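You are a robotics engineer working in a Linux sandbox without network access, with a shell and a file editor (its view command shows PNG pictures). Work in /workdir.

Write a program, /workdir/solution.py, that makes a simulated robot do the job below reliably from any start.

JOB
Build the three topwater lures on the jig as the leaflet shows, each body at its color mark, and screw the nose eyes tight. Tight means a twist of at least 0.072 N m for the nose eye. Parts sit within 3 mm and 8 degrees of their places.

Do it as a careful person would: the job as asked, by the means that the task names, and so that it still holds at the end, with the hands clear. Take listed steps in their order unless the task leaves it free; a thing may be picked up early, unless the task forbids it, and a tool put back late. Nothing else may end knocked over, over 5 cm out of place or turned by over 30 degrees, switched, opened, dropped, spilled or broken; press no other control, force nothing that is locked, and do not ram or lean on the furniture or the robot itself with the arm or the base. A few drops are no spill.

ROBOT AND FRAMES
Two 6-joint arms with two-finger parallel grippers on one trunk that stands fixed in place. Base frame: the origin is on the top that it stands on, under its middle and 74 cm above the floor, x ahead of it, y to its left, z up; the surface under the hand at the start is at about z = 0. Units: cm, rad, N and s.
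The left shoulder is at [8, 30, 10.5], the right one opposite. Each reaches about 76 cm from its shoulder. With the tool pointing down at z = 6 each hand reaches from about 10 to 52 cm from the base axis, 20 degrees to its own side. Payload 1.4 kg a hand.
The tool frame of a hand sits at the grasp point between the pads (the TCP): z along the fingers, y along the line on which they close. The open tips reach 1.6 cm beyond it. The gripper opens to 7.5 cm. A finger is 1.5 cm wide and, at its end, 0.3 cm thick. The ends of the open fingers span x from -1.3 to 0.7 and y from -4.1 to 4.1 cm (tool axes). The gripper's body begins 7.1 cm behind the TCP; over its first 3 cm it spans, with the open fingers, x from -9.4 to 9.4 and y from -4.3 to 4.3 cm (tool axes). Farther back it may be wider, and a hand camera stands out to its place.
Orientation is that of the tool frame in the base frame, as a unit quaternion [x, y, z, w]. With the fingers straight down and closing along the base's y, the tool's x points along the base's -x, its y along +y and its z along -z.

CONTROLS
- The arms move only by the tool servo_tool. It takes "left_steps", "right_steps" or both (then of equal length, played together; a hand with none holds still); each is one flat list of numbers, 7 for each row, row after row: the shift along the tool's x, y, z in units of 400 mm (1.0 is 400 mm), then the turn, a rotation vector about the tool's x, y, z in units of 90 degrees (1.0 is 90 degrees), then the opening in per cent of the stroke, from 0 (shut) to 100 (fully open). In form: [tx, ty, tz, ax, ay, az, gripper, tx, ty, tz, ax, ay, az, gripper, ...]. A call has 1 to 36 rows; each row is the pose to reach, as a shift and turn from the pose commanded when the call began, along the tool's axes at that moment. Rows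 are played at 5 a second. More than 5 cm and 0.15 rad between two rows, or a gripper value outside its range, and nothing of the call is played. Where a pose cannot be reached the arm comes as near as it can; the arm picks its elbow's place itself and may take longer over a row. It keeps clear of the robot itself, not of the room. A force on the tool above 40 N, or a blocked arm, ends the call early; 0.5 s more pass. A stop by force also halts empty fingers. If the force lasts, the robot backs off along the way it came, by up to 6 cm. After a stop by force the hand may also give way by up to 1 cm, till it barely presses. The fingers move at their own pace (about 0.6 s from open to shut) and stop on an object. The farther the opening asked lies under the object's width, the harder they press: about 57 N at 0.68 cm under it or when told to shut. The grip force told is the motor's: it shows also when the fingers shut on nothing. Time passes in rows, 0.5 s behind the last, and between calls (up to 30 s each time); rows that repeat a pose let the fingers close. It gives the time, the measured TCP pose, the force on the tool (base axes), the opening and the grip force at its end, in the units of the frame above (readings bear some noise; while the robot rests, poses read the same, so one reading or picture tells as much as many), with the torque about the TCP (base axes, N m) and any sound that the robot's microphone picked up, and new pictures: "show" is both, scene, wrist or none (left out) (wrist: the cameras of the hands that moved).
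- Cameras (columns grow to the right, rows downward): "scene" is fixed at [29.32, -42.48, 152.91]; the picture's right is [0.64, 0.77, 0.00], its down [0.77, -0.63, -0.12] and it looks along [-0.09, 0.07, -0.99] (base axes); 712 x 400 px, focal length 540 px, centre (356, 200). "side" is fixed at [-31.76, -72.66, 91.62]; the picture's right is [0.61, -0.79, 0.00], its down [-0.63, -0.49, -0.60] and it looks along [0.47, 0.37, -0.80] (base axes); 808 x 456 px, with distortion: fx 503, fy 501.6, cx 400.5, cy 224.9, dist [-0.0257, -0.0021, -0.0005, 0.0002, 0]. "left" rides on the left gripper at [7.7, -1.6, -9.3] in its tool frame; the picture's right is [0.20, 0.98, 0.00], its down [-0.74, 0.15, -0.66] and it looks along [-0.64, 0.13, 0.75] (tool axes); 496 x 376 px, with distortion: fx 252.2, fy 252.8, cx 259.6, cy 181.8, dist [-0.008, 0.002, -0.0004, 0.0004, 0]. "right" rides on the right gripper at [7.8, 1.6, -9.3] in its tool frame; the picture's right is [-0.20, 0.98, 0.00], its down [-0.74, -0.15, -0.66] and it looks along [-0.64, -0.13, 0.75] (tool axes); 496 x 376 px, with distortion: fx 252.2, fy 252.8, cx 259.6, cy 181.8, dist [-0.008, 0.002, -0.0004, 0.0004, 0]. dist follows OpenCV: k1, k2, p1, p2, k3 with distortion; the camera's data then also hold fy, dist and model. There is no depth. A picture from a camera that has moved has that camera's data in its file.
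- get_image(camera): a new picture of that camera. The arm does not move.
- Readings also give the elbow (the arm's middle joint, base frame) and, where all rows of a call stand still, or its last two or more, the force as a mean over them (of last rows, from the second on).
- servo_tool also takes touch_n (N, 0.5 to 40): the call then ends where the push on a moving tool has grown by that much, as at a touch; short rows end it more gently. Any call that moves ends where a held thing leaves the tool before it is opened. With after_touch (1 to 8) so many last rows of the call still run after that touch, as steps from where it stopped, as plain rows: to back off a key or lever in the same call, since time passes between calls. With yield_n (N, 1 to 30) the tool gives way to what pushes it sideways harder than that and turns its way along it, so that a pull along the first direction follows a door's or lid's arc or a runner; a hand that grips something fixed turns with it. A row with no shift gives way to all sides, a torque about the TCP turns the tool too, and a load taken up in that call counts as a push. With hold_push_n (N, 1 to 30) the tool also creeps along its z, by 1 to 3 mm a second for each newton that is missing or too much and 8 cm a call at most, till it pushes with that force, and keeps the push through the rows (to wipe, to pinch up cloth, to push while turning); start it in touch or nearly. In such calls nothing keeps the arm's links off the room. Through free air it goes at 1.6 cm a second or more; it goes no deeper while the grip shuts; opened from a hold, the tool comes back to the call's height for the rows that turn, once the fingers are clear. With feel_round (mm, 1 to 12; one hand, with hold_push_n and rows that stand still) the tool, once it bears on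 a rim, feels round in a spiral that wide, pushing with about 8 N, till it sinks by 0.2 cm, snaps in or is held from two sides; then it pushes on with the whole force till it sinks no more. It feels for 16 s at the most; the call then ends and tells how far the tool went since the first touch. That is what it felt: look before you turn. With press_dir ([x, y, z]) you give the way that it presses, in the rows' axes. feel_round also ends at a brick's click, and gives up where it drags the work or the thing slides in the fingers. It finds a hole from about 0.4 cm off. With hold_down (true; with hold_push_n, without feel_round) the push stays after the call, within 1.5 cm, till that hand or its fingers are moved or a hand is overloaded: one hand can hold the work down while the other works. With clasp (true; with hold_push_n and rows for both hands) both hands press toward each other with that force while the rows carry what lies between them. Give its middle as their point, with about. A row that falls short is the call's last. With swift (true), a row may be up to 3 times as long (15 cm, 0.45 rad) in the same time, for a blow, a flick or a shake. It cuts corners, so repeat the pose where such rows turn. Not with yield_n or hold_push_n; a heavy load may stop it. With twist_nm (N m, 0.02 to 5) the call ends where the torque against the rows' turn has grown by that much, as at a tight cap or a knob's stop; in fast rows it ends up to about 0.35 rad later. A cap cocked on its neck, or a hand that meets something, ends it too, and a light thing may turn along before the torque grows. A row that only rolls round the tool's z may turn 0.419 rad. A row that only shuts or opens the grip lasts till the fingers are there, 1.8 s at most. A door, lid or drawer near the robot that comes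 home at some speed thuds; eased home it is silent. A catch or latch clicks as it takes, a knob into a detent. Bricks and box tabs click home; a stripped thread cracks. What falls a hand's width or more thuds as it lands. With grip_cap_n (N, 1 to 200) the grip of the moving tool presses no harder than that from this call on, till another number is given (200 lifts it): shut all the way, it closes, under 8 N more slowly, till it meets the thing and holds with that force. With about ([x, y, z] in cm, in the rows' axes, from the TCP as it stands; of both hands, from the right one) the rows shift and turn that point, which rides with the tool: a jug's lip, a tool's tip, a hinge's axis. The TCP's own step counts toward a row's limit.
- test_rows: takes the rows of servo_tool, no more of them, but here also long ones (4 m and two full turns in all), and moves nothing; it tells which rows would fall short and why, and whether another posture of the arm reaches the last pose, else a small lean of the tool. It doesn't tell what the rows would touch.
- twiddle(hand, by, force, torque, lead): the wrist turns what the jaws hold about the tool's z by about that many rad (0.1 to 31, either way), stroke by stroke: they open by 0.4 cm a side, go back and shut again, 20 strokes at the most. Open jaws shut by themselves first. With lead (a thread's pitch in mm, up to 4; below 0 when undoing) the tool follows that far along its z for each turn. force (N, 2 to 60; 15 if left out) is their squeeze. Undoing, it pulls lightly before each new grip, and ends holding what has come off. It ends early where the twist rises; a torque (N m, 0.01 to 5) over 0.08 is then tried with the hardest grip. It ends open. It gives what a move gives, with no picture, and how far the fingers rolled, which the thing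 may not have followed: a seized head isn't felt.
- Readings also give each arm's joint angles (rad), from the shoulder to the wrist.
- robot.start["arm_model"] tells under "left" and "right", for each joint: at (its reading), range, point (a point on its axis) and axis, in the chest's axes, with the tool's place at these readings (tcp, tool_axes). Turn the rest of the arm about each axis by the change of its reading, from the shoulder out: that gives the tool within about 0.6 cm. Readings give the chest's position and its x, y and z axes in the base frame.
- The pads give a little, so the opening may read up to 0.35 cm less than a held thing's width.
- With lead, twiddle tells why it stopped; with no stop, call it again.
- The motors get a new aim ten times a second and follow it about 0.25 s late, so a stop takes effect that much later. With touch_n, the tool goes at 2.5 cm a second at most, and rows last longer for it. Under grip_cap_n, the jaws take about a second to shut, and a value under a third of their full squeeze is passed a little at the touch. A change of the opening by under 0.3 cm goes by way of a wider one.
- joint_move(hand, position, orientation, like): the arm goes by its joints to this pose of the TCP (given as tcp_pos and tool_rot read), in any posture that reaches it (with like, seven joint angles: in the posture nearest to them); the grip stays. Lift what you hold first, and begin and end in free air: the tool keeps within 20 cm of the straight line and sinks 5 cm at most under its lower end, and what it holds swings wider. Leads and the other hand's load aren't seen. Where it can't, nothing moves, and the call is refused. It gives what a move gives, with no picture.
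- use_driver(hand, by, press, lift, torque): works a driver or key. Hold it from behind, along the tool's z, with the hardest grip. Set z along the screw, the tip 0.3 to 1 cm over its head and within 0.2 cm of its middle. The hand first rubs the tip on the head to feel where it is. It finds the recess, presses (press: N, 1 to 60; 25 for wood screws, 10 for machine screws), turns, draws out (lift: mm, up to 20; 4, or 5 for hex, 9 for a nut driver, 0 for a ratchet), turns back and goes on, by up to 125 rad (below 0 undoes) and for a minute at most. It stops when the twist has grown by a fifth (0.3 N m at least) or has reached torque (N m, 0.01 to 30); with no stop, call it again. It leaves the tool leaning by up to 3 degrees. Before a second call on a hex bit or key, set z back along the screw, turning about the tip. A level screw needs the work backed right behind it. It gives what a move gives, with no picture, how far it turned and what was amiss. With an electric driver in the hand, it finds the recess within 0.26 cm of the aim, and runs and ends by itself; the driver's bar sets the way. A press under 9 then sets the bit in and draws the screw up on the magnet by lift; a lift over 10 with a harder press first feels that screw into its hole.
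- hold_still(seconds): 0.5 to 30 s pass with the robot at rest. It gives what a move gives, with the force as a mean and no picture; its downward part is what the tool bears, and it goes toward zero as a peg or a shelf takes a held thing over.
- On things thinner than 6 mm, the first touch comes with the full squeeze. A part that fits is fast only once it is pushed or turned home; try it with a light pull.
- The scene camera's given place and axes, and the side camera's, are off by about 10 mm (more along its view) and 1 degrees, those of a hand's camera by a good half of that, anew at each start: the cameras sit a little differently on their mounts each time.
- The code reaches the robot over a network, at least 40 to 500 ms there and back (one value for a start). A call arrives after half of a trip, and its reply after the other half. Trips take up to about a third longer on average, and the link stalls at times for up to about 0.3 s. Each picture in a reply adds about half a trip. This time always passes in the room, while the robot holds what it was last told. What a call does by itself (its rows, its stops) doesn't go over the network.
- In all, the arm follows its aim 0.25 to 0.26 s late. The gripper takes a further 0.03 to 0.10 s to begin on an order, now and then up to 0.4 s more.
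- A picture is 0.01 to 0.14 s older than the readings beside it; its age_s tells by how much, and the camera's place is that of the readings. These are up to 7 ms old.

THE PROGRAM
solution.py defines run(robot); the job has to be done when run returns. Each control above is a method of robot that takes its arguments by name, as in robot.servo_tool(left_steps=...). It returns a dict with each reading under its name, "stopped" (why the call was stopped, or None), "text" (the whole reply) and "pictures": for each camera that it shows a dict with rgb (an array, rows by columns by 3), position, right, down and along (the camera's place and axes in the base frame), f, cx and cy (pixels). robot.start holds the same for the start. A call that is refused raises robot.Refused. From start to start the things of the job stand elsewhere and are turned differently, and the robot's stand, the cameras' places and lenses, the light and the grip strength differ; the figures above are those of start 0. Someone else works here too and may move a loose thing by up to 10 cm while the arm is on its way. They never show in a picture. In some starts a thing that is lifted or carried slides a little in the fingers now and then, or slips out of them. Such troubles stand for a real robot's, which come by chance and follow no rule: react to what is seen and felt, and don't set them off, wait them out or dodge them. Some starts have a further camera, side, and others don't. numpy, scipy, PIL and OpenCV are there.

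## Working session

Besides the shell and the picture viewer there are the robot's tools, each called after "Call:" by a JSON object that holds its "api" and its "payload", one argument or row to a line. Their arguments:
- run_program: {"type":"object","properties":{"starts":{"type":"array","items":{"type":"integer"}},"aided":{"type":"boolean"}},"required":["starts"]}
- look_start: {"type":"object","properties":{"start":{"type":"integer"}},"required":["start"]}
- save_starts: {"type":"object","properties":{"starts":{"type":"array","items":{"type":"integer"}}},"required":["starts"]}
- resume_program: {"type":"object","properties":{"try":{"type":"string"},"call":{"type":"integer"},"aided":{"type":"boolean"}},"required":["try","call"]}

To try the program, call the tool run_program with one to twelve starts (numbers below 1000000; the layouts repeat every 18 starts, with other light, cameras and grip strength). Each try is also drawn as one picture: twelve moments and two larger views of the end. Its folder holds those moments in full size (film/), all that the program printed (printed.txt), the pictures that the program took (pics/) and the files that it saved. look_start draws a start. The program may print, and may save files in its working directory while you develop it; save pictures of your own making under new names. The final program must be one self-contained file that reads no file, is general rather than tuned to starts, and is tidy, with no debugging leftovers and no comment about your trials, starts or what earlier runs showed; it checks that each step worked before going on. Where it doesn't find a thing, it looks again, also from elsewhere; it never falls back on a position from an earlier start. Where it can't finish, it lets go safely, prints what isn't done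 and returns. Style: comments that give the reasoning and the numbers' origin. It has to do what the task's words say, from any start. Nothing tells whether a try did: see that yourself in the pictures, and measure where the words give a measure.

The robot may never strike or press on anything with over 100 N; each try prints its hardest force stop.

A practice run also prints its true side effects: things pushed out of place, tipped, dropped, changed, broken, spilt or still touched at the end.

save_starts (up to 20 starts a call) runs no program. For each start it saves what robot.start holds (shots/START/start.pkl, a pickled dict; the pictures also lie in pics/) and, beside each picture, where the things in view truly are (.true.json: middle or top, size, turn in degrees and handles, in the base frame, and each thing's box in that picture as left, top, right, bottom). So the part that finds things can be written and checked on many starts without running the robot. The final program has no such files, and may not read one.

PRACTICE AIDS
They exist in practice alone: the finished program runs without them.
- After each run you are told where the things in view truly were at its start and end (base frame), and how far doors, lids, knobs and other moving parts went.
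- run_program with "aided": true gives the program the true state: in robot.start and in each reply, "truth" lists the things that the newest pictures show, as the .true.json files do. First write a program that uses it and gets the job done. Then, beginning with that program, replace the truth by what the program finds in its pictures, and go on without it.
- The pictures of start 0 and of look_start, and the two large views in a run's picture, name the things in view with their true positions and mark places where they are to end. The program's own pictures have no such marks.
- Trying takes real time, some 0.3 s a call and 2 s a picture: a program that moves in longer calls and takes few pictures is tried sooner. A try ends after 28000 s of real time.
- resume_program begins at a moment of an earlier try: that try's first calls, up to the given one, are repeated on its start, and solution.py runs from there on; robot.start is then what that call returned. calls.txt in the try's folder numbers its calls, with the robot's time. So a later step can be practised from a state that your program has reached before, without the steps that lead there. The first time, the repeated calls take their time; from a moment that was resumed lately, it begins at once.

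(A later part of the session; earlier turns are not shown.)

View /workdir/pics/a.png

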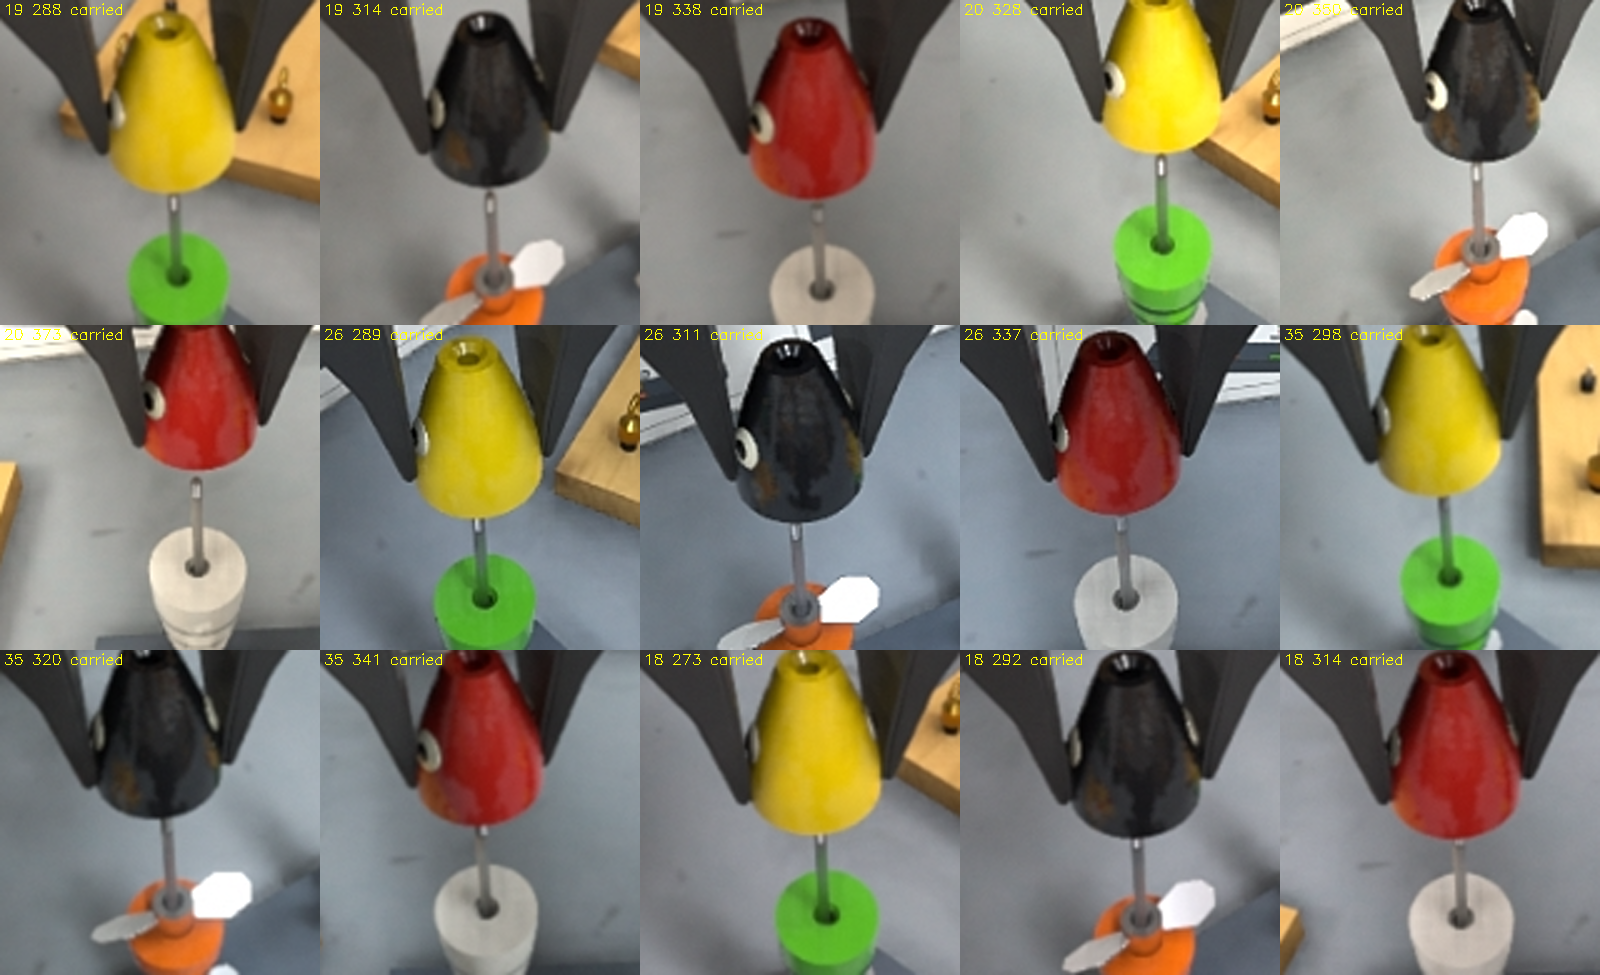

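```bash
cd /workdir; ls; wc -l src/* dev/*
```

```text
dev
pics
runs
shots
solution.py
src
start0
    76 src/10_geom.py
   217 src/20_models.py
    94 src/30_vision.py
    42 src/35_scene.py
   247 src/40_arm.py
    78 src/50_sight.py
   131 src/60_plan.py
   265 src/70_job.py
    52 src/90_dev.py
    26 dev/A.txt
    30 dev/B.txt
    20 dev/base0.py
    59 dev/base1.py
     3 dev/build.sh
   152 dev/bundle.py
    63 dev/err_A.pkl
    80 dev/err_B.pkl
   100 dev/err_jig.pkl
    23 dev/exp1.py
    56 dev/exp2.py
    68 dev/exp3.py
    27 dev/exp4.py
     4 dev/fing.pkl
    62 dev/fing.py
    12 dev/full.py
    11 dev/held.py
    15 dev/hv.py
     4 dev/join.py
    37 dev/kin.py
     2 dev/last.sh
    16 dev/lib.py
    17 dev/mont.py
    13 dev/moved.py
    15 dev/recs.py
     1 dev/resume.txt
    19 dev/t1.py
    29 dev/t10.py
    19 dev/t2.py
    22 dev/t3.py
    14 dev/t4.py
    10 dev/t5.py
     7 dev/t6.py
    13 dev/t7.py
    16 dev/t8.py
    41 dev/t9.py
    20 dev/view.py
    64 dev/vis0.py
    19 dev/yaws.py
    20 dev/zoom.py
  2431 total
```

```bash
cd /workdir; cat src/10_geom.py src/20_models.py
```

```text
import cv2
import numpy as np
from numpy.linalg import inv, norm
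from scipy.ndimage import gaussian_filter, gaussian_filter1d
from scipy.spatial import ConvexHull
from scipy.spatial.transform import Rotation

# ---------------------------------------------------------------- geometry (cm, rad; poses are 4x4)

UP = np.array([0.0, 0.0, 1.0])


def unit(v):
    v = np.asarray(v, float)
    return v / norm(v)


def rotm(v):
    """Rotation matrix of a rotation vector."""
    return cv2.Rodrigues(np.array(v, float))[0]


def rotv(R):
    """Rotation vector of a rotation matrix."""
    return Rotation.from_matrix(R[:3, :3]).as_rotvec()


def pose(R=np.eye(3), p=(0, 0, 0)):
    T = np.eye(4)
    T[:3, :3], T[:3, 3] = R, p
    return T


def shift(x=0.0, y=0.0, z=0.0):
    return pose(p=(x, y, z))


def spin(angle):
    return pose(rotm([0, 0, angle]))


def motion(d):
    """Pose of a six-vector: shift, then rotation vector."""
    return pose(rotm(d[3:]), d[:3])


def six(T):
    return np.r_[T[:3, 3], rotv(T)]


def apply(T, points):
    return np.asarray(points, float) @ T[:3, :3].T + T[:3, 3]


def heading(T):
    return np.arctan2(T[1, 0], T[0, 0])


def wrap(angle, period=2 * np.pi):
    return (angle + period / 2) % period - period / 2


def between(A, B, t):
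    return pose(A[:3, :3] @ rotm(t * rotv(A[:3, :3].T @ B[:3, :3])), (1 - t) * A[:3, 3] + t * B[:3, 3])


def pointing_down(p, yaw, pitch):
    """Tool at p with its camera behind it, facing along yaw, the fingers pitched forward."""
    return pose(rotm([0, 0, yaw]) @ rotm([0, -pitch, 0]) @ np.diag([-1.0, 1.0, -1.0]), p)


def slopes(f, n, step=1e-5):
    """Value and Jacobian of f at the zero vector of length n."""
    f0 = f(np.zeros(n))
    return f0, np.array([(f(e * step) - f0) / step for e in np.eye(n)]).T


# ---------------------------------------------------------------- the things and the hand
# Sizes were measured in calibrated pictures. They describe shapes only: where the jig and the two
# boards stand is found anew in every run.

# Direction in RGB in which a material differs from what usually lies beside it.
TINT = dict(wood=unit([1, 0.2, -1.2]), orange=unit([1, -0.8, -0.7]), green=unit([-1, 2, -1]),
            white=unit([-0.3, 0, 1]), light=unit([1, 1, 1]), black=unit([-1, -1, -1]), red=unit([1, -2, 0]),
            yellow=unit([0.5, 0.8, -2]), brass=unit([0.5, 0, -2]), any=np.zeros(3))


class Shape:
    """A convex turned shape: radii at heights above its foot."""

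    def __init__(self, radii, heights):
        self.profile = np.c_[radii, heights].astype(float)
        self.height = self.profile[-1, 1]
        turn = np.arange(12) * np.pi / 6
        self.planes = planes([[r * np.cos(a), r * np.sin(a), z] for r, z in self.profile for a in turn])

    def radius(self, z):
        return np.interp(z, self.profile[:, 1], self.profile[:, 0])

    def outline(self, eye, n):
        """2n edge samples (point, direction, outward) of the silhouette as seen from eye."""
        pr = np.r_[[[0, self.profile[0, 1]]], self.profile, [[0, self.height]]]
        dr, dz = np.diff(pr, axis=0).T
        # Each conical band turns away from the eye at this angle from the direction to the eye.
        lean = dz * pr[:-1, 0] + dr * (eye[2] - pr[:-1, 1])
        edge = np.arccos(np.clip(lean / np.maximum(dz * np.hypot(*eye[:2]), 1e-9), -1, 1))
        ring = np.repeat(np.arange(1, len(edge)), 2)
        angle = np.repeat(edge, 2)[1:-1]
        rz = pr[ring]
        length = np.hypot(norm(np.diff(rz, axis=0), axis=1) * (np.sin(angle[1:]) > 1e-6), np.diff(angle) * rz[1:, 0])
        run = np.r_[0, np.cumsum(length)]
        at = (np.arange(n) + 0.5) / n * run[-1]
        k = np.searchsorted(run, at) - 1
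        halves = []
        for side in (1, -1):
            ends = []
            for f in ((at - run[k]) / length[k] + e for e in (0, 1e-4)):
                r, z = (rz[k] + f[:, None] * (rz[k + 1] - rz[k])).T
                a = np.arctan2(eye[1], eye[0]) + side * (angle[k] + f * (angle[k + 1] - angle[k]))
                ends.append(np.c_[r * np.cos(a), r * np.sin(a), z])
            along = ends[1] - ends[0]
            halves.append(np.stack([ends[0], along / norm(along, axis=1)[:, None],
                                    ends[0] - UP * pr[1:-1, 1].mean()], 1))
        return np.concatenate(halves)


def planes(points):
    return np.unique(ConvexHull(points).equations.round(6), axis=0)


LONG_BODY = Shape([0.50, 0.87, 1.13, 1.26, 1.34], np.linspace(0, 4.8, 5))
SHORT_BODY = Shape([0.58, 0.81, 1.04, 1.21, 1.335], np.linspace(0, 3.8, 5))
HEAD = Shape([1.32, 1.21, 1.035, 0.79, 0.53], np.linspace(0, 3.0, 5))
BEAD = Shape([0.37, 0.58, 0.66, 0.58, 0.37], np.linspace(0, 1.1, 5))
HUB = Shape([0.55, 0.55], [0, 1.0])
BARREL = Shape([0.62, 0.62, 0.35], [0, 0.9, 1.3])
COLLAR = Shape([0.72, 0.72, 0.42], [0, 0.84, 1.42])
PEDESTAL = Shape([0.43, 0.43], [0, 0.8])
SHAFT_LENGTH = 12.0     # foot of the collar to the tip
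TAIL = 1.4              # the tail eye reaches this far below the collar
ROD = 0.15              # radius of the shaft's rod
BLADE = 2.3             # reach of a propeller's blades
EYE_HEIGHT = 2.6

# Half length, half width and height of the jig and of the two boards.
BLOCKS = dict(jig=(12.5, 3.2, 2.2), tall=(10.0, 9.5, 1.9), small=(10.0, 9.5, 1.9))
SLOTS = dict(white=(-8.5, 0.6), orange=(0.0, 0.6), green=(8.5, 0.6))


class Part:
    """A part stands on a block (host) or is in the hand; place is the pose of its foot in that frame."""

    def __init__(self, kind, shape, tint, host, x, y, z):
        self.kind, self.shape, self.tint, self.host = kind, shape, tint, host
        self.place = shift(x, y, z)
        self.height = dict(shaft=SHAFT_LENGTH, eye=EYE_HEIGHT).get(kind, shape.height)


def stock():
    """All parts as they are laid out on the boards."""
    row = (-6.5, 0.0, 6.5)
    parts = [Part("shaft", COLLAR, "brass", "tall", x, 6.5, 1.9) for x in row]
    parts += [Part("body", shape, tint, "tall", x, 0, 1.9)
              for x, shape, tint in zip(row, (LONG_BODY, LONG_BODY, SHORT_BODY), ("green", "white", "orange"))]
    parts += [Part("head", HEAD, tint, "tall", x, -6.5, 1.9) for x, tint in zip(row, ("black", "yellow", "red"))]
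    parts += [Part("propeller", HUB, None, "small", x, y, 2.7) for x in (0.2, 7.0) for y in (0.5, 6.8)]
    parts += [Part("bead", BEAD, "red", "small", x, -6.5, 2.7) for x in row]
    parts += [Part("eye", BARREL, "brass", "small", -6.8, y, 2.7) for y in (-1.8, 2.5, 6.8)]
    return parts


PEDESTALS = [part.place for part in stock() if part.host == "small"]

# The hand camera's nominal pose in the tool frame, from the data of its pictures.
CAMERA = pose(Rotation.from_matrix(np.array([[-0.2026, 0.9793, -0.001], [-0.739, -0.153, -0.656],
                                             [-0.6427, -0.1324, 0.7546]]).T).as_matrix(), [7.75, 1.6, -9.34])


def segment(a, b, n, outward, span=(0.08, 0.92)):
    """n edge samples (point, direction, outward) of a straight edge."""
    a, b = np.array(a, float), np.array(b, float)
    t = np.linspace(*span, n)[:, None]
    return np.stack([a + t * (b - a), np.tile(b - a, (n, 1)), np.tile(outward, (n, 1))], 1)


def finger_edges(width, camera_y):
    """Outline of both fingers in the tool frame; corners are given from the pad's plane outward."""
    tip, tip_out, tip_far = [0.53, 0, 1.522], [0.576, 0.269, 1.586], [-0.683, -0.037, 1.421]
    knee, root_out = [0.585, 0.754, -1.186], [0.59, 2.468, -5.299]
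    root_far, root_near = [-5.304, 0.236, -3.756], [0.749, 0.251, -5.902]
    both = []
    for side in (-1, 1):
        e = [segment(tip_out, knee, 10, [0, 1, 0], (0.12, 0.88)), segment(knee, root_out, 16, [0, 1, 0], (0.08, 0.8)),
             segment(tip, tip_out, 3, [0, 0, 1], (0.35, 0.65))]
        if side < 0 or width / 2 > camera_y + 0.3:      # the camera looks onto this finger's pad
            e += [segment(tip, tip_far, 3, [0, -1, 0], (0.3, 0.7)),
                  segment(tip_far, root_far, 22, [0, -1, 0], (0.05, 0.85))]
        elif width / 2 < camera_y - 0.3:
            e.append(segment(tip, root_near, 20, [0, -1, 0], (0.05, 0.8)))
        e = np.concatenate(e)
        e[:, 0, 1] += width / 2
        e[:, :, 1] *= side
        both.append(e)
    return np.concatenate(both)


_KNEE = [[0.6, 0.76, -1.2], [0.6, 0.05, -1.2], [-3, 0.1, -1.2], [-3, 0.76, -1.2]]
FINGER = [planes([[0.6, 0, 1.6], [0.6, 0.28, 1.6], [-0.7, 0, 1.5], [-0.7, 0.28, 1.5]] + _KNEE),
          planes(_KNEE + [[0.6, 2.5, -5.3], [0.75, 0.2, -5.9], [-5.4, 0.2, -3.8], [-5.4, 2.5, -5.3],
                          [0.75, 3.2, -7.1], [0.75, 0.2, -7.1], [-7, 0.2, -7.1], [-7, 3.2, -7.1]])]
RAIL = planes([[x, y, z] for x in (-8, 0.7) for y in (-7, 7) for z in (-12, -6.6)])
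BODY = planes([[x, y, z] for x in (-9.4, 9.4) for y in (-4.3, 4.3) for z in (-16, -7.1)])


def finger_hulls(width):
    hulls = []
    for side in (-1, 1):
        for hull in FINGER:
            hull = hull.copy()
            hull[:, 3] -= hull[:, 1] * width / 2
            hull[:, 1] *= side
            hulls.append(hull)
    return hulls


def hidden(eye, points, hull, margin):
    """Which points lie behind or in a convex hull, grown by margin, as seen from eye."""
    start = hull[:, :3] @ eye + hull[:, 3] - margin
    rate = (points - eye) @ hull[:, :3].T
    t = -start / np.where(np.abs(rate) < 1e-9, 1e-9, rate)
    return np.where(rate < 0, t, 0).max(1) < np.where(rate >= 0, t, 1).min(1).clip(None, 1)


def rectangle(x, y, hx, hy, z, nx, ny, span):
    return np.concatenate([segment([x - hx, y + s * hy, z], [x + hx, y + s * hy, z], nx, [0, s, 0], span)
                           for s in (-1, 1)] +
                          [segment([x + s * hx, y - hy, z], [x + s * hx, y + hy, z], ny, [s, 0, 0], span)
                           for s in (-1, 1)])


def turned(edges, T):
    return np.stack([apply(T, edges[:, 0]), edges[:, 1] @ T[:3, :3].T, edges[:, 2] @ T[:3, :3].T], 1)


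def blade_edges():
    """Outer half of a propeller's blade along +x: an eight-sided plate, twisted by 0.47 rad."""
    t = np.arange(-3, 4) * np.pi / 4
    corners = np.c_[1.41 + 0.87 * np.cos(t), 0.59 * np.sin(t)[:, None] * [np.cos(0.47), np.sin(0.47)] + [-0.02, 0.5]]
    edges = np.concatenate([segment(a, b, 5, (a + b) / 2 - [1.41, 0, 0.5], (0.15, 0.85))
                            for a, b in zip(corners, corners[1:])])
    return edges[edges[:, 0, 0] > 1.2]


def part_edges(part, eye):
    """Edge samples of a single part in its frame."""
    if part.kind == "propeller":
        return turned(blade_edges(), spin(0 if eye[0] > 0 else np.pi))
    return part.shape.outline(eye, 24)


def block_edges(name, eye, parts):
    """Edge samples and their tints of a block with its parts, less what the parts hide, in its frame."""
    half = BLOCKS[name]
    groups = []
    for axis in (0, 1):
        for side in (-1, 1):
            out, along = np.eye(3)[axis] * side, np.eye(3)[1 - axis] * half[1 - axis]
            near = eye @ out > half[axis]
            # The jig's foot is lost in its own shadow, so only its far rims count.
            if not (near and name == "jig"):
                middle = out * half[axis] + UP * (0 if near else half[2])
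                groups.append((segment(middle - along, middle + along, 24, out, (0.03, 0.97)),
                               "black" if name == "jig" else "wood", None))
    solids = [(p.shape, p.place, p.tint) for p in parts or () if p.host == name]
    if name == "jig":
        for colour, (x, y) in SLOTS.items():
            mark = rectangle(x, -2.0, 1.8, 0.8, half[2], 10, 6, (0.15, 0.85))
            groups.append((mark, "light" if colour == "white" else colour, None))
            groups.append((rectangle(x, y, 0.75, 0.2, half[2], 4, 0, (0.25, 0.75)), "black", None))
    if name == "small" and parts:
        solids += [(PEDESTAL, T @ shift(z=-0.8), "black") for T in PEDESTALS]
    for i, (shape, T, tint) in enumerate(solids):
        if tint:
            groups.append((turned(shape.outline(apply(inv(T), eye), 18 if shape.height > 2 else 8), T), tint, i))
    edges = np.concatenate([g[0] for g in groups])
    tints = np.concatenate([np.tile(TINT[g[1]], (len(g[0]), 1)) for g in groups])
    owner = np.concatenate([[g[2]] * len(g[0]) for g in groups])
    seen = np.ones(len(edges), bool)
    for i, (shape, T, _) in enumerate(solids):
        back = inv(T)
        seen &= ~hidden(apply(back, eye), apply(back, edges[:, 0]), shape.planes, 0.05) | (owner == i)
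    return edges[seen], tints[seen]
```

```bash
cd /workdir; cat src/30_vision.py src/35_scene.py
```

```text
# ---------------------------------------------------------------- pictures

def contrast(step, tint):
    """Size of a step in RGB along a tint; where the tint is zero, any change of colour counts."""
    return np.where(tint.any(-1), (step * tint).sum(-1), norm(step, axis=-1))


class Picture:
    """One picture with its lens; points are in the camera's frame."""

    def __init__(self, data):
        self.rgb = data["rgb"].astype(np.float32)
        self.gradients = {}
        self.focal = np.array([data["f"], data.get("fy", data["f"])])
        self.centre = np.array([data["cx"], data["cy"]])
        self.dist = np.array(data.get("dist", np.zeros(5)))
        axes = np.array([data["right"], data["down"], data["along"]]).T
        self.told = pose(Rotation.from_matrix(axes).as_matrix(), data["position"])

    def project(self, points):
        z = np.maximum(points[..., 2], 0.5)
        x, y, k = points[..., 0] / z, points[..., 1] / z, self.dist
        r = np.minimum(x * x + y * y, 4)
        g = 1 + k[0] * r + k[1] * r * r
        return self.centre + self.focal * np.stack([x * g + 2 * k[2] * x * y + k[3] * (r + 2 * x * x),
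                                                    y * g + 2 * k[3] * x * y + k[2] * (r + 2 * y * y)], -1)

    def inside(self, uv, margin=3):
        return ((uv > margin) & (uv < np.array(self.rgb.shape[1::-1]) - 1 - margin)).all(-1)

    def sample(self, uv, image=None):
        uv = uv.astype(np.float32)
        return cv2.remap(self.rgb if image is None else image, uv[..., 0], uv[..., 1], cv2.INTER_LINEAR,
                         borderMode=cv2.BORDER_REPLICATE)

    def normals(self, edges):
        """Pixels and outward pixel normals of edge samples."""
        uv = self.project(edges[:, 0])
        along = self.project(edges[:, 0] + 1e-3 * edges[:, 1]) - uv
        n = along[:, ::-1] * [-1, 1] / (norm(along, axis=1)[:, None] + 1e-12)
        return uv, n * np.sign(((self.project(edges[:, 0] + 1e-3 * edges[:, 2]) - uv) * n).sum(1))[:, None]

    def scan(self, uv, n, tints, reach):
        """Offset along n, within reach pixels, at which the tint drops most, and the size of that drop."""
        t = np.arange(-reach - 3, reach + 3.01, 0.5)
        line = uv[:, None] + t[None, :, None] * n[:, None]
        profile = sum(self.sample(line + o * (n[:, ::-1] * [1, -1])[:, None]) for o in (-1, 0, 1)) / 3
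        drop = contrast(-2 * gaussian_filter1d(profile, 1.4, axis=1, order=1)[:, 5:-5], tints[:, None])
        t = t[5:-5]
        peak = (drop[:, 1:-1] > drop[:, :-2]) & (drop[:, 1:-1] >= drop[:, 2:])
        i = np.argmax(np.where(peak, drop[:, 1:-1] * np.exp(-0.5 * (t[1:-1] / reach) ** 2), -1), 1) + 1
        k = np.arange(len(uv))
        a, b, c = drop[k, i - 1], drop[k, i], drop[k, i + 1]
        return t[i] + 0.25 * (a - c) / np.minimum(a - 2 * b + c, -1e-6), np.where(peak[k, i - 1], b, 0)

    def support(self, uv, n, tints, blur):
        """How well the picture bears out the edges, for each of many trial placings uv[trial, sample]."""
        if blur not in self.gradients:
            soft = cv2.GaussianBlur(self.rgb, (0, 0), blur)
            self.gradients[blur] = [cv2.Sobel(soft, -1, *d) / 8 for d in ((1, 0), (0, 1))]
        gx, gy = (self.sample(uv, g) for g in self.gradients[blur])
        drop = contrast(-gx * n[..., :1] - gy * n[..., 1:], tints)
        return (np.clip(drop, 0, 12 / blur) * self.inside(uv)).sum(-1)


EDGE_NOISE = 0.5    # px; single edges fit to about 0.15 px, but the errors of neighbours are alike


def fit_edges(picture, model, placing, prior, reaches, start=None):
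    """Fits a model's edges to the picture.

    placing(d) is the pose of the model in the camera's frame for unknowns d, whose prior mean is zero
    and covariance prior. model(T) gives the edges and tints in view at pose T. Returns d, the picture's
    information about d, and the numbers of edges that fit and that should be in view.
    """
    d = np.zeros(len(prior)) if start is None else start.copy()
    firm = inv(prior)
    for reach in reaches:
        T = placing(d)
        edges, tints = model(T)
        if len(edges) < 4:
            return d, firm * 0, 0, len(edges)
        uv, n = picture.normals(turned(edges, T))
        offset, strength = picture.scan(uv, n, tints, reach)
        found = strength > 4        # grey levels a pixel: about twice the grain
        points, n, goal = edges[found, 0], n[found], (uv + offset[:, None] * n)[found]
        for _ in range(3):
            miss, J = slopes(lambda e: ((picture.project(apply(placing(d + e), points)) - goal) * n).sum(1), len(d))
            weight = 1 / (1 + (miss / (0.2 * reach)) ** 2) / EDGE_NOISE ** 2
            information = J.T @ (J * weight[:, None])
            d = d - np.linalg.solve(information + firm, J.T @ (weight * miss) + firm @ d)
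    return d, information, int((np.abs(miss) < 0.8).sum()), len(edges)


def find_from_above(picture, name, parts, allowed):
    """Rough place (x, y, yaw) of a block in the fixed camera's picture, among the places allowed(x, y, yaw).

    The bare block is slid over a top view of the table; its best matches are then tried with the parts
    on them, which tell the two boards, and the sides of a board, apart.
    """
    step, pad = 0.5, 30
    x, y = np.meshgrid(np.arange(-25, 85, step), np.arange(-105, 45, step), indexing="ij")
    uv = picture.project(apply(inv(picture.told), np.stack([x, y, 0 * x + BLOCKS[name][2]], -1)))
    gx, gy = np.gradient(cv2.GaussianBlur(picture.sample(uv), (0, 0), 1.0), axis=(0, 1))
    x, y = x[pad:-pad, pad:-pad], y[pad:-pad, pad:-pad]
    edges, tints = block_edges(name, 150 * UP, None)
    yaws = np.radians(np.arange(0, 360, 4))
    score = np.zeros((len(yaws),) + x.shape, np.float32)
    for layer, yaw in zip(score, yaws):
        drops = {}
        for (point, _, out), tint in zip(turned(edges, spin(yaw)), tints):
            key = (*out, *tint)
            if key not in drops:
                drops[key] = np.clip(-(gx * out[0] + gy * out[1]) @ tint, 0, 12)
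            i, j = np.round(point[:2] / step).astype(int) + pad
            layer += drops[key][i:i + x.shape[0], j:j + x.shape[1]]
        layer *= allowed(x, y, yaw)
    best = (0, None)
    nudges = np.stack(np.meshgrid(*[np.linspace(-1.2, 1.2, 9)] * 2, [0]), -1).reshape(-1, 1, 3)
    for _ in range(10):
        k, i, j = np.unravel_index(score.argmax(), score.shape)
        if score[k, i, j] <= 0:
            break
        score[np.abs(wrap(yaws - yaws[k])) < 0.5, max(i - 10, 0):i + 10, max(j - 10, 0):j + 10] = 0
        for yaw in yaws[k] + np.radians([-3, -1.5, 0, 1.5, 3]):
            T = shift(x[i, j], y[i, j]) @ spin(yaw)
            edges, tints = block_edges(name, apply(inv(T), picture.told[:3, 3]), parts)
            n = picture.normals(turned(edges, inv(picture.told) @ T))[1]
            uv = picture.project(apply(inv(picture.told), apply(T, edges[:, 0]) + nudges))
            support = picture.support(uv, n, tints, 1.0) / len(edges)
            if support.max() > best[0]:
                best = (support.max(), np.r_[T[:2, 3] + nudges[support.argmax(), 0, :2], yaw])
    LOG("above", name, best)  # DEV
    return best[1]
```

```bash
cd /workdir; cat src/40_arm.py src/50_sight.py
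```

```text
# ---------------------------------------------------------------- the arm

class Chain:
    """Kinematics of the right arm as its motors read it."""
    MOVING = [0, 1, 3, 4, 5, 6]     # the third entry of the readings is a joint without travel

    def __init__(self, start):
        model, chest = start["arm_model"]["right"], np.array(start["chest position"])
        self.rest = np.array(model["at"])[self.MOVING]
        self.limits = np.array(model["range"])[self.MOVING]
        self.points = np.array(model["point"])[self.MOVING] + chest
        self.axes = np.array([unit(a) for a in np.array(model["axis"])[self.MOVING]])
        self.tool = pose(Rotation.from_matrix(np.array(model["tool_axes"]).T).as_matrix(), model["tcp"] + chest)

    def forward(self, q):
        """Tool pose and Jacobian."""
        R, t = np.eye(3), np.zeros(3)
        points, axes = np.empty((6, 3)), np.empty((6, 3))
        for i in range(6):
            points[i], axes[i] = R @ self.points[i] + t, R @ self.axes[i]
            R = R @ rotm(self.axes[i] * (q[i] - self.rest[i]))
            t = points[i] - R @ self.points[i]
        T = pose(R, t) @ self.tool
        return T, np.vstack([np.cross(axes, T[:3, 3] - points).T, axes.T])

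    def polar(self, p):
        """Distance and bearing of a point from the first joint."""
        x, y = p[:2] - self.points[0, :2]
        return np.hypot(x, y), np.arctan2(y, x)

    def inverse(self, T, q=None):
        """Joint angles for a pose, or None."""
        if q is None:
            q = np.r_[self.polar(T[:3, 3])[1], 0.3, 1.5, 1.2, np.pi / 2, 0]
            q[5] = self.axes[5, 2] * wrap(heading(T) + np.pi - q[0])
        scale = np.r_[1, 1, 1, 20, 20, 20]      # 1 rad counts as 20 cm
        for _ in range(40):
            now, J = self.forward(q)
            miss = np.r_[T[:3, 3] - now[:3, 3], rotv(T @ inv(now))] * scale
            if np.abs(miss).max() < 1e-3:
                return q
            J = J * scale[:, None]
            step = np.linalg.solve(J.T @ J + 0.01 * np.eye(6), J.T @ miss)
            q = q + step * min(1, 0.4 / np.abs(step).max())
        return None

    def room(self, q):
        """How far the joints are from their limits."""
        return -1.0 if q is None else np.minimum(q - self.limits[:, 0], self.limits[:, 1] - q).min()


class Survey:
    """Kalman filter over what the motors do not tell and over the places of the three blocks.

    The true tool pose is modelled as: stand * chain(angles + offsets + sag) * tool * rest, where rest
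    takes up what the other terms miss near the present posture.
    """
    OFFSET, SAG, TOOL, STAND, REST = slice(0, 6), slice(6, 12), slice(12, 18), slice(18, 21), slice(21, 27)
    BLOCK = dict(jig=slice(27, 30), tall=slice(30, 33), small=slice(33, 36))
    REST_SPREAD = np.r_[[0.06] * 3, [0.004] * 3]

    def __init__(self, chain):
        self.chain = chain
        self.x = np.zeros(36)
        self.x[self.STAND] = -0.45, 0, -0.02    # the stand bows under the arm's weight
        self.cov = np.diag(np.r_[1e-4, 0.025, 0.025, 0.025, 0.025, 0.06, [0.02] * 6, [0.2] * 3, [0.015] * 3,
                                 0.4, 0.012, 0.012, self.REST_SPREAD, [1] * 9] ** 2)
        self.last = np.eye(4)

    def tool(self, q, x=None):
        x = self.x if x is None else x
        lever = self.chain.forward(q)[1][2] / 40    # of a weight at the tool, in units of 40 cm
        bent = self.chain.forward(q + x[self.OFFSET] + x[self.SAG] * lever)[0]
        return motion(np.r_[0, 0, x[self.STAND], 0]) @ bent @ motion(x[self.TOOL]) @ motion(x[self.REST])

    def angles(self, T, q=None):
        """Motor angles at which the tool truly is at T, or None."""
        q = self.chain.inverse(T, q)
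        for _ in range(3):
            if q is not None:
                q = self.chain.inverse(self.chain.forward(q)[0] @ inv(self.tool(q)) @ T, q)
        return q

    def block(self, name, x=None):
        bx, by, yaw = (self.x if x is None else x)[self.BLOCK[name]]
        return shift(bx, by) @ spin(yaw)

    def reset(self, name, place, spread):
        k = self.BLOCK[name]
        self.x[k] = place
        self.cov[k, :] = self.cov[:, k] = 0
        self.cov[k, k] = np.diag(np.square(spread))

    def moved_to(self, q):
        """What was learnt about the last posture fades over some 15 cm or 0.75 rad."""
        here = self.chain.forward(q)[0]
        way = six(inv(self.last) @ here)
        keep = np.exp(-(0.3 + norm(way[:3]) + 20 * norm(way[3:])) / 15)
        self.last, k = here, self.REST
        self.x[k] *= keep
        self.cov[k, :] *= keep
        self.cov[:, k] *= keep
        self.cov[k, k] += np.diag(self.REST_SPREAD ** 2 * (1 - keep ** 2))

    def expect(self, name, q):
        """Pose of a block in the tool frame, with the Jacobian of a small motion ahead of that pose."""
        def seen(e):
            return inv(self.tool(q, self.x + e)) @ self.block(name, self.x + e)
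        T = seen(0)
        return T, slopes(lambda e: six(seen(e) @ inv(T)), len(self.x))[1]

    def learn(self, J, d, information):
        """Takes in a fit that moved the expected pose by d under the prior J cov J'."""
        prior = J @ self.cov @ J.T
        gain = self.cov @ J.T @ inv(prior)
        self.x += gain @ d
        self.cov -= gain @ (prior - inv(inv(prior) + information)) @ gain.T
        self.cov = (self.cov + self.cov.T) / 2


class Stuck(Exception):
    """A step did not work out."""


class Stopped(Stuck):
    """The robot ended a move early."""


class Arm:
    """The right arm, moved in motor angles, with its camera."""
    # Friction: a joint rests up to this far from its aim (rad, from the readings of slow moves).
    PLAY = np.array([0.006, 0.018, 0.02, 0.014, 0.013, 0.012])
    LAG = np.array([0.0035, 0.008, 0.0095, 0.0085, 0.0075, 0.0065])

    def __init__(self, robot):
        self.robot = robot
        DEV['arm'] = self  # DEV
        self.chain = Chain(robot.start)
        self.survey = Survey(self.chain)
        self.mount = CAMERA
        self.note(robot.start)
        self.aim, self.opening = self.q, 7.5

    def note(self, reply):
        self.reply = reply
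        self.picture = None
        read = pose(Rotation.from_quat(reply["right_tool_rot"]).as_matrix(), reply["right_tcp_pos"])
        if "right" in reply.get("pictures", {}):
            self.picture = Picture(reply["pictures"]["right"])
            read = self.picture.told @ inv(CAMERA)      # the same reading with one more digit
        self.q = self.chain.inverse(read, np.array(reply["right_joint angles"])[Chain.MOVING])
        self.width = reply["right_width"]

    @property
    def pose(self):
        return self.survey.tool(self.q)

    def rows(self, aims, openings):
        back = inv(self.chain.forward(self.aim)[0])
        scale = np.r_[[40] * 3, [np.pi / 2] * 3]
        return [float(v) for q, opening in zip(aims, openings)
                for v in np.r_[six(back @ self.chain.forward(q)[0]) / scale, np.clip(opening / 0.075, 0, 100)]]

    def play(self, aims, opening=None, look=False, **options):
        """Plays a list of aims, five a second."""
        self.opening = self.opening if opening is None else opening
        for k in range(0, len(aims), 36):
            batch = aims[k:k + 36]
            show = "wrist" if look and k + 36 >= len(aims) else "none"
            reply = self.robot.servo_tool(right_steps=self.rows(batch, [self.opening] * len(batch)), show=show, **options)
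            self.note(reply)
            self.aim = batch[-1]
            if reply["stopped"]:
                self.aim = self.q       # a stop makes the measured pose the commanded one
                raise Stopped(reply["stopped"])
            if "out of reach" in reply["text"]:
                self.jump(self.pose)
                raise Stuck("the arm fell short")

    def line(self, q, T, step=3.0):
        """Motor angles along a straight line of the tool from posture q to the true pose T."""
        end = self.survey.angles(T, q)
        if self.chain.room(end) < 0:
            raise Stuck("a pose is out of reach")
        A, B = self.chain.forward(q)[0], self.chain.forward(end)[0]
        way = six(inv(A) @ B)
        n = int(np.ceil(max(norm(way[:3]) / step, norm(way[3:]) / min(0.12, step / 20), 0.5)))
        path = [q]
        for i in range(1, n + 1):
            path.append(self.chain.inverse(between(A, B, i / n), path[-1]))
            if self.chain.room(path[-1]) < 0:
                raise Stuck("a way is out of reach")
        return path[1:]

    def go(self, *poses, step=3.0, settle=False, **options):
        path = [self.aim]
        for T in poses:
            path += self.line(path[-1], T, step)
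        end = path[-1]
        if settle:      # a dying wobble leaves each joint in the middle of its play
            path += [end + f * self.PLAY for f in (1, -1, 0.7, -0.7, 0.4, -0.4)]
        self.play(path[1:] + [end], **options)

    def jump(self, T):
        """Goes by the joints, which also tells the robot an absolute aim."""
        q = self.survey.angles(T, self.q)
        told = self.chain.forward(q)[0]
        self.note(self.robot.joint_move(hand="right", position=told[:3, 3].tolist(),
                                        orientation=Rotation.from_matrix(told[:3, :3]).as_quat().tolist()))
        self.aim = q

    def creep(self, T, step=0.4, **options):
        """A short move that allows for the friction: each joint's aim leads it by its lag."""
        goal = self.survey.angles(T, self.q)
        miss, lead = goal - self.q, self.aim - self.q
        pulling = lead * np.sign(miss) > 0.6 * self.LAG
        lead = np.where(pulling, np.clip(lead, -2 * self.LAG, 2 * self.LAG), np.sign(miss) * self.LAG)
        lead = np.where(np.abs(miss) < 0.0012, 0.7 * np.clip(self.aim - self.q, -self.LAG, self.LAG), lead)
        n = int(np.ceil(norm(T[:3, 3] - self.pose[:3, 3]) / step + 0.01))
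        self.play([self.q + lead + miss * i / n for i in range(1, n + 1)], **options)

    def trace(self, poses, **options):
        """Follows a list of close poses, one a row, each joint's aim leading it by its lag."""
        q, lead, aims = None, np.clip(self.aim - self.q, -self.LAG, self.LAG), []
        for T in poses:
            new = self.survey.angles(T, self.q if q is None else q)
            if q is not None:
                lead = np.where(np.abs(new - q) > 0.0008, np.sign(new - q) * self.LAG, lead)
            q = new
            aims.append(q + lead)
        self.play(aims, **options)

    def fine(self, T, point=(0, 0, 0), tolerance=0.04, tries=6, **options):
        for _ in range(tries):
            if norm(apply(T, point) - apply(self.pose, point)) < tolerance:
                break
            self.creep(T, **options)
        LOG('fine', _, apply(self.pose, point) - apply(T, point), rotv(self.pose @ inv(T)))  # DEV

    def look(self):
        self.picture = Picture(self.robot.get_image(camera="right")["pictures"]["right"])
        self.q = self.chain.inverse(self.picture.told @ inv(CAMERA), self.q)

    def grip(self, opening, **options):
        self.play([self.aim] * 2, opening, **options)


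# ---------------------------------------------------------------- seeing with the hand camera

class Sight:
    """Finds the blocks and the held part in the hand camera's pictures."""

    def __init__(self, arm, parts):
        self.arm, self.parts, self.survey = arm, parts, arm.survey

    def calibrate(self):
        """Finds how the camera truly sits on the hand from the outline of the fingers."""
        arm, picture = self.arm, self.arm.picture
        edges = finger_edges(arm.width, CAMERA[1, 3])
        tints = np.tile(TINT["black"], (len(edges), 1))
        seen = turned(edges, inv(CAMERA))
        r = np.arange(-1.5, 1.51, 0.1)
        trials = np.stack(np.meshgrid(r, r, r[::2]), -1).reshape(-1, 3)
        score = picture.support(picture.project(seen[None, :, 0] - trials[:, None]), picture.normals(seen)[1], tints, 2)
        d, _, good, _ = fit_edges(picture, lambda T: (edges, tints), lambda d: inv(CAMERA @ motion(d)),
                                  np.diag(np.r_[[0.5] * 3, [0.008] * 3] ** 2), (6, 4, 3, 2, 2),
                                  np.r_[trials[score.argmax()], 0, 0, 0])
        arm.mount = CAMERA @ motion(d)
        return good / len(edges)

    def in_view(self, points, skip=None):
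        """Which points of the tool frame the camera sees past the fingers and the held part."""
        arm = self.arm
        eye, local = arm.mount[:3, 3], apply(inv(arm.mount), points)
        seen = (local[:, 2] > 2) & arm.picture.inside(arm.picture.project(local))
        for hull in finger_hulls(arm.width) + [RAIL]:
            seen &= ~hidden(eye, points, hull, 0.1)
        for part in self.parts:
            if part.host == "hand" and part is not skip:
                back = inv(part.place)
                seen &= ~hidden(apply(back, eye), apply(back, points), part.shape.planes, 0.15)
        return seen

    def block(self, name):
        """Fits a block in the newest picture and updates the survey. Tells whether it was found."""
        arm, picture = self.arm, self.arm.picture
        self.survey.moved_to(arm.q)
        expected, J = self.survey.expect(name, arm.q)
        prior = J @ self.survey.cov @ J.T
        to_camera = inv(arm.mount)

        def placing(d):
            return to_camera @ motion(d) @ expected

        def model(T):
            edges, tints = block_edges(name, inv(T)[:3, 3], self.parts)
            seen = self.in_view(apply(arm.mount @ T, edges[:, 0]))
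            return edges[seen], tints[seen]

        edges, tints = model(placing(np.zeros(6)))
        if len(edges) < 20:
            return False
        # The three directions of the prior that move the picture most are searched on a grid.
        root = np.linalg.cholesky(prior)
        flow = slopes(lambda e: picture.project(apply(placing(root @ e), edges[:, 0])).ravel(), 6)[1]
        _, pixels, ways = np.linalg.svd(flow / np.sqrt(len(edges)), full_matrices=False)
        start = np.zeros(6)
        if pixels[0] > 2.5:
            grid = [np.linspace(-3, 3, 2 * int(min(14, 3 * p / 3.5)) + 1) * (p > 1.2) for p in pixels[:3]]
            trials = np.stack(np.meshgrid(*grid), -1).reshape(-1, 3) @ ways[:3] @ root.T
            points = apply(expected, edges[:, 0])
            moved = np.einsum("kij,nj->kni", Rotation.from_rotvec(trials[:, 3:]).as_matrix(), points) + trials[:, None, :3]
            n = picture.normals(turned(edges, placing(start)))[1]
            start = trials[picture.support(picture.project(apply(to_camera, moved)), n, tints, 2.5).argmax()]
        reaches = (12, 9, 6, 4, 3, 2) if pixels[0] > 2.5 else (7, 4, 3, 2)
        d, information, good, count = fit_edges(picture, model, placing, prior, reaches, start)
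        surprise = d @ inv(prior) @ d
        LOG(f"block {name} {good}/{count} px {pixels[0]:.1f} surprise {surprise:.1f} d {d.round(3)}")  # DEV
        DRAW(picture, placing(d), model, name)  # DEV
        if good < max(20, 0.65 * count) or surprise > 60:
            return False
        self.survey.learn(J, d, information)
        return True
```

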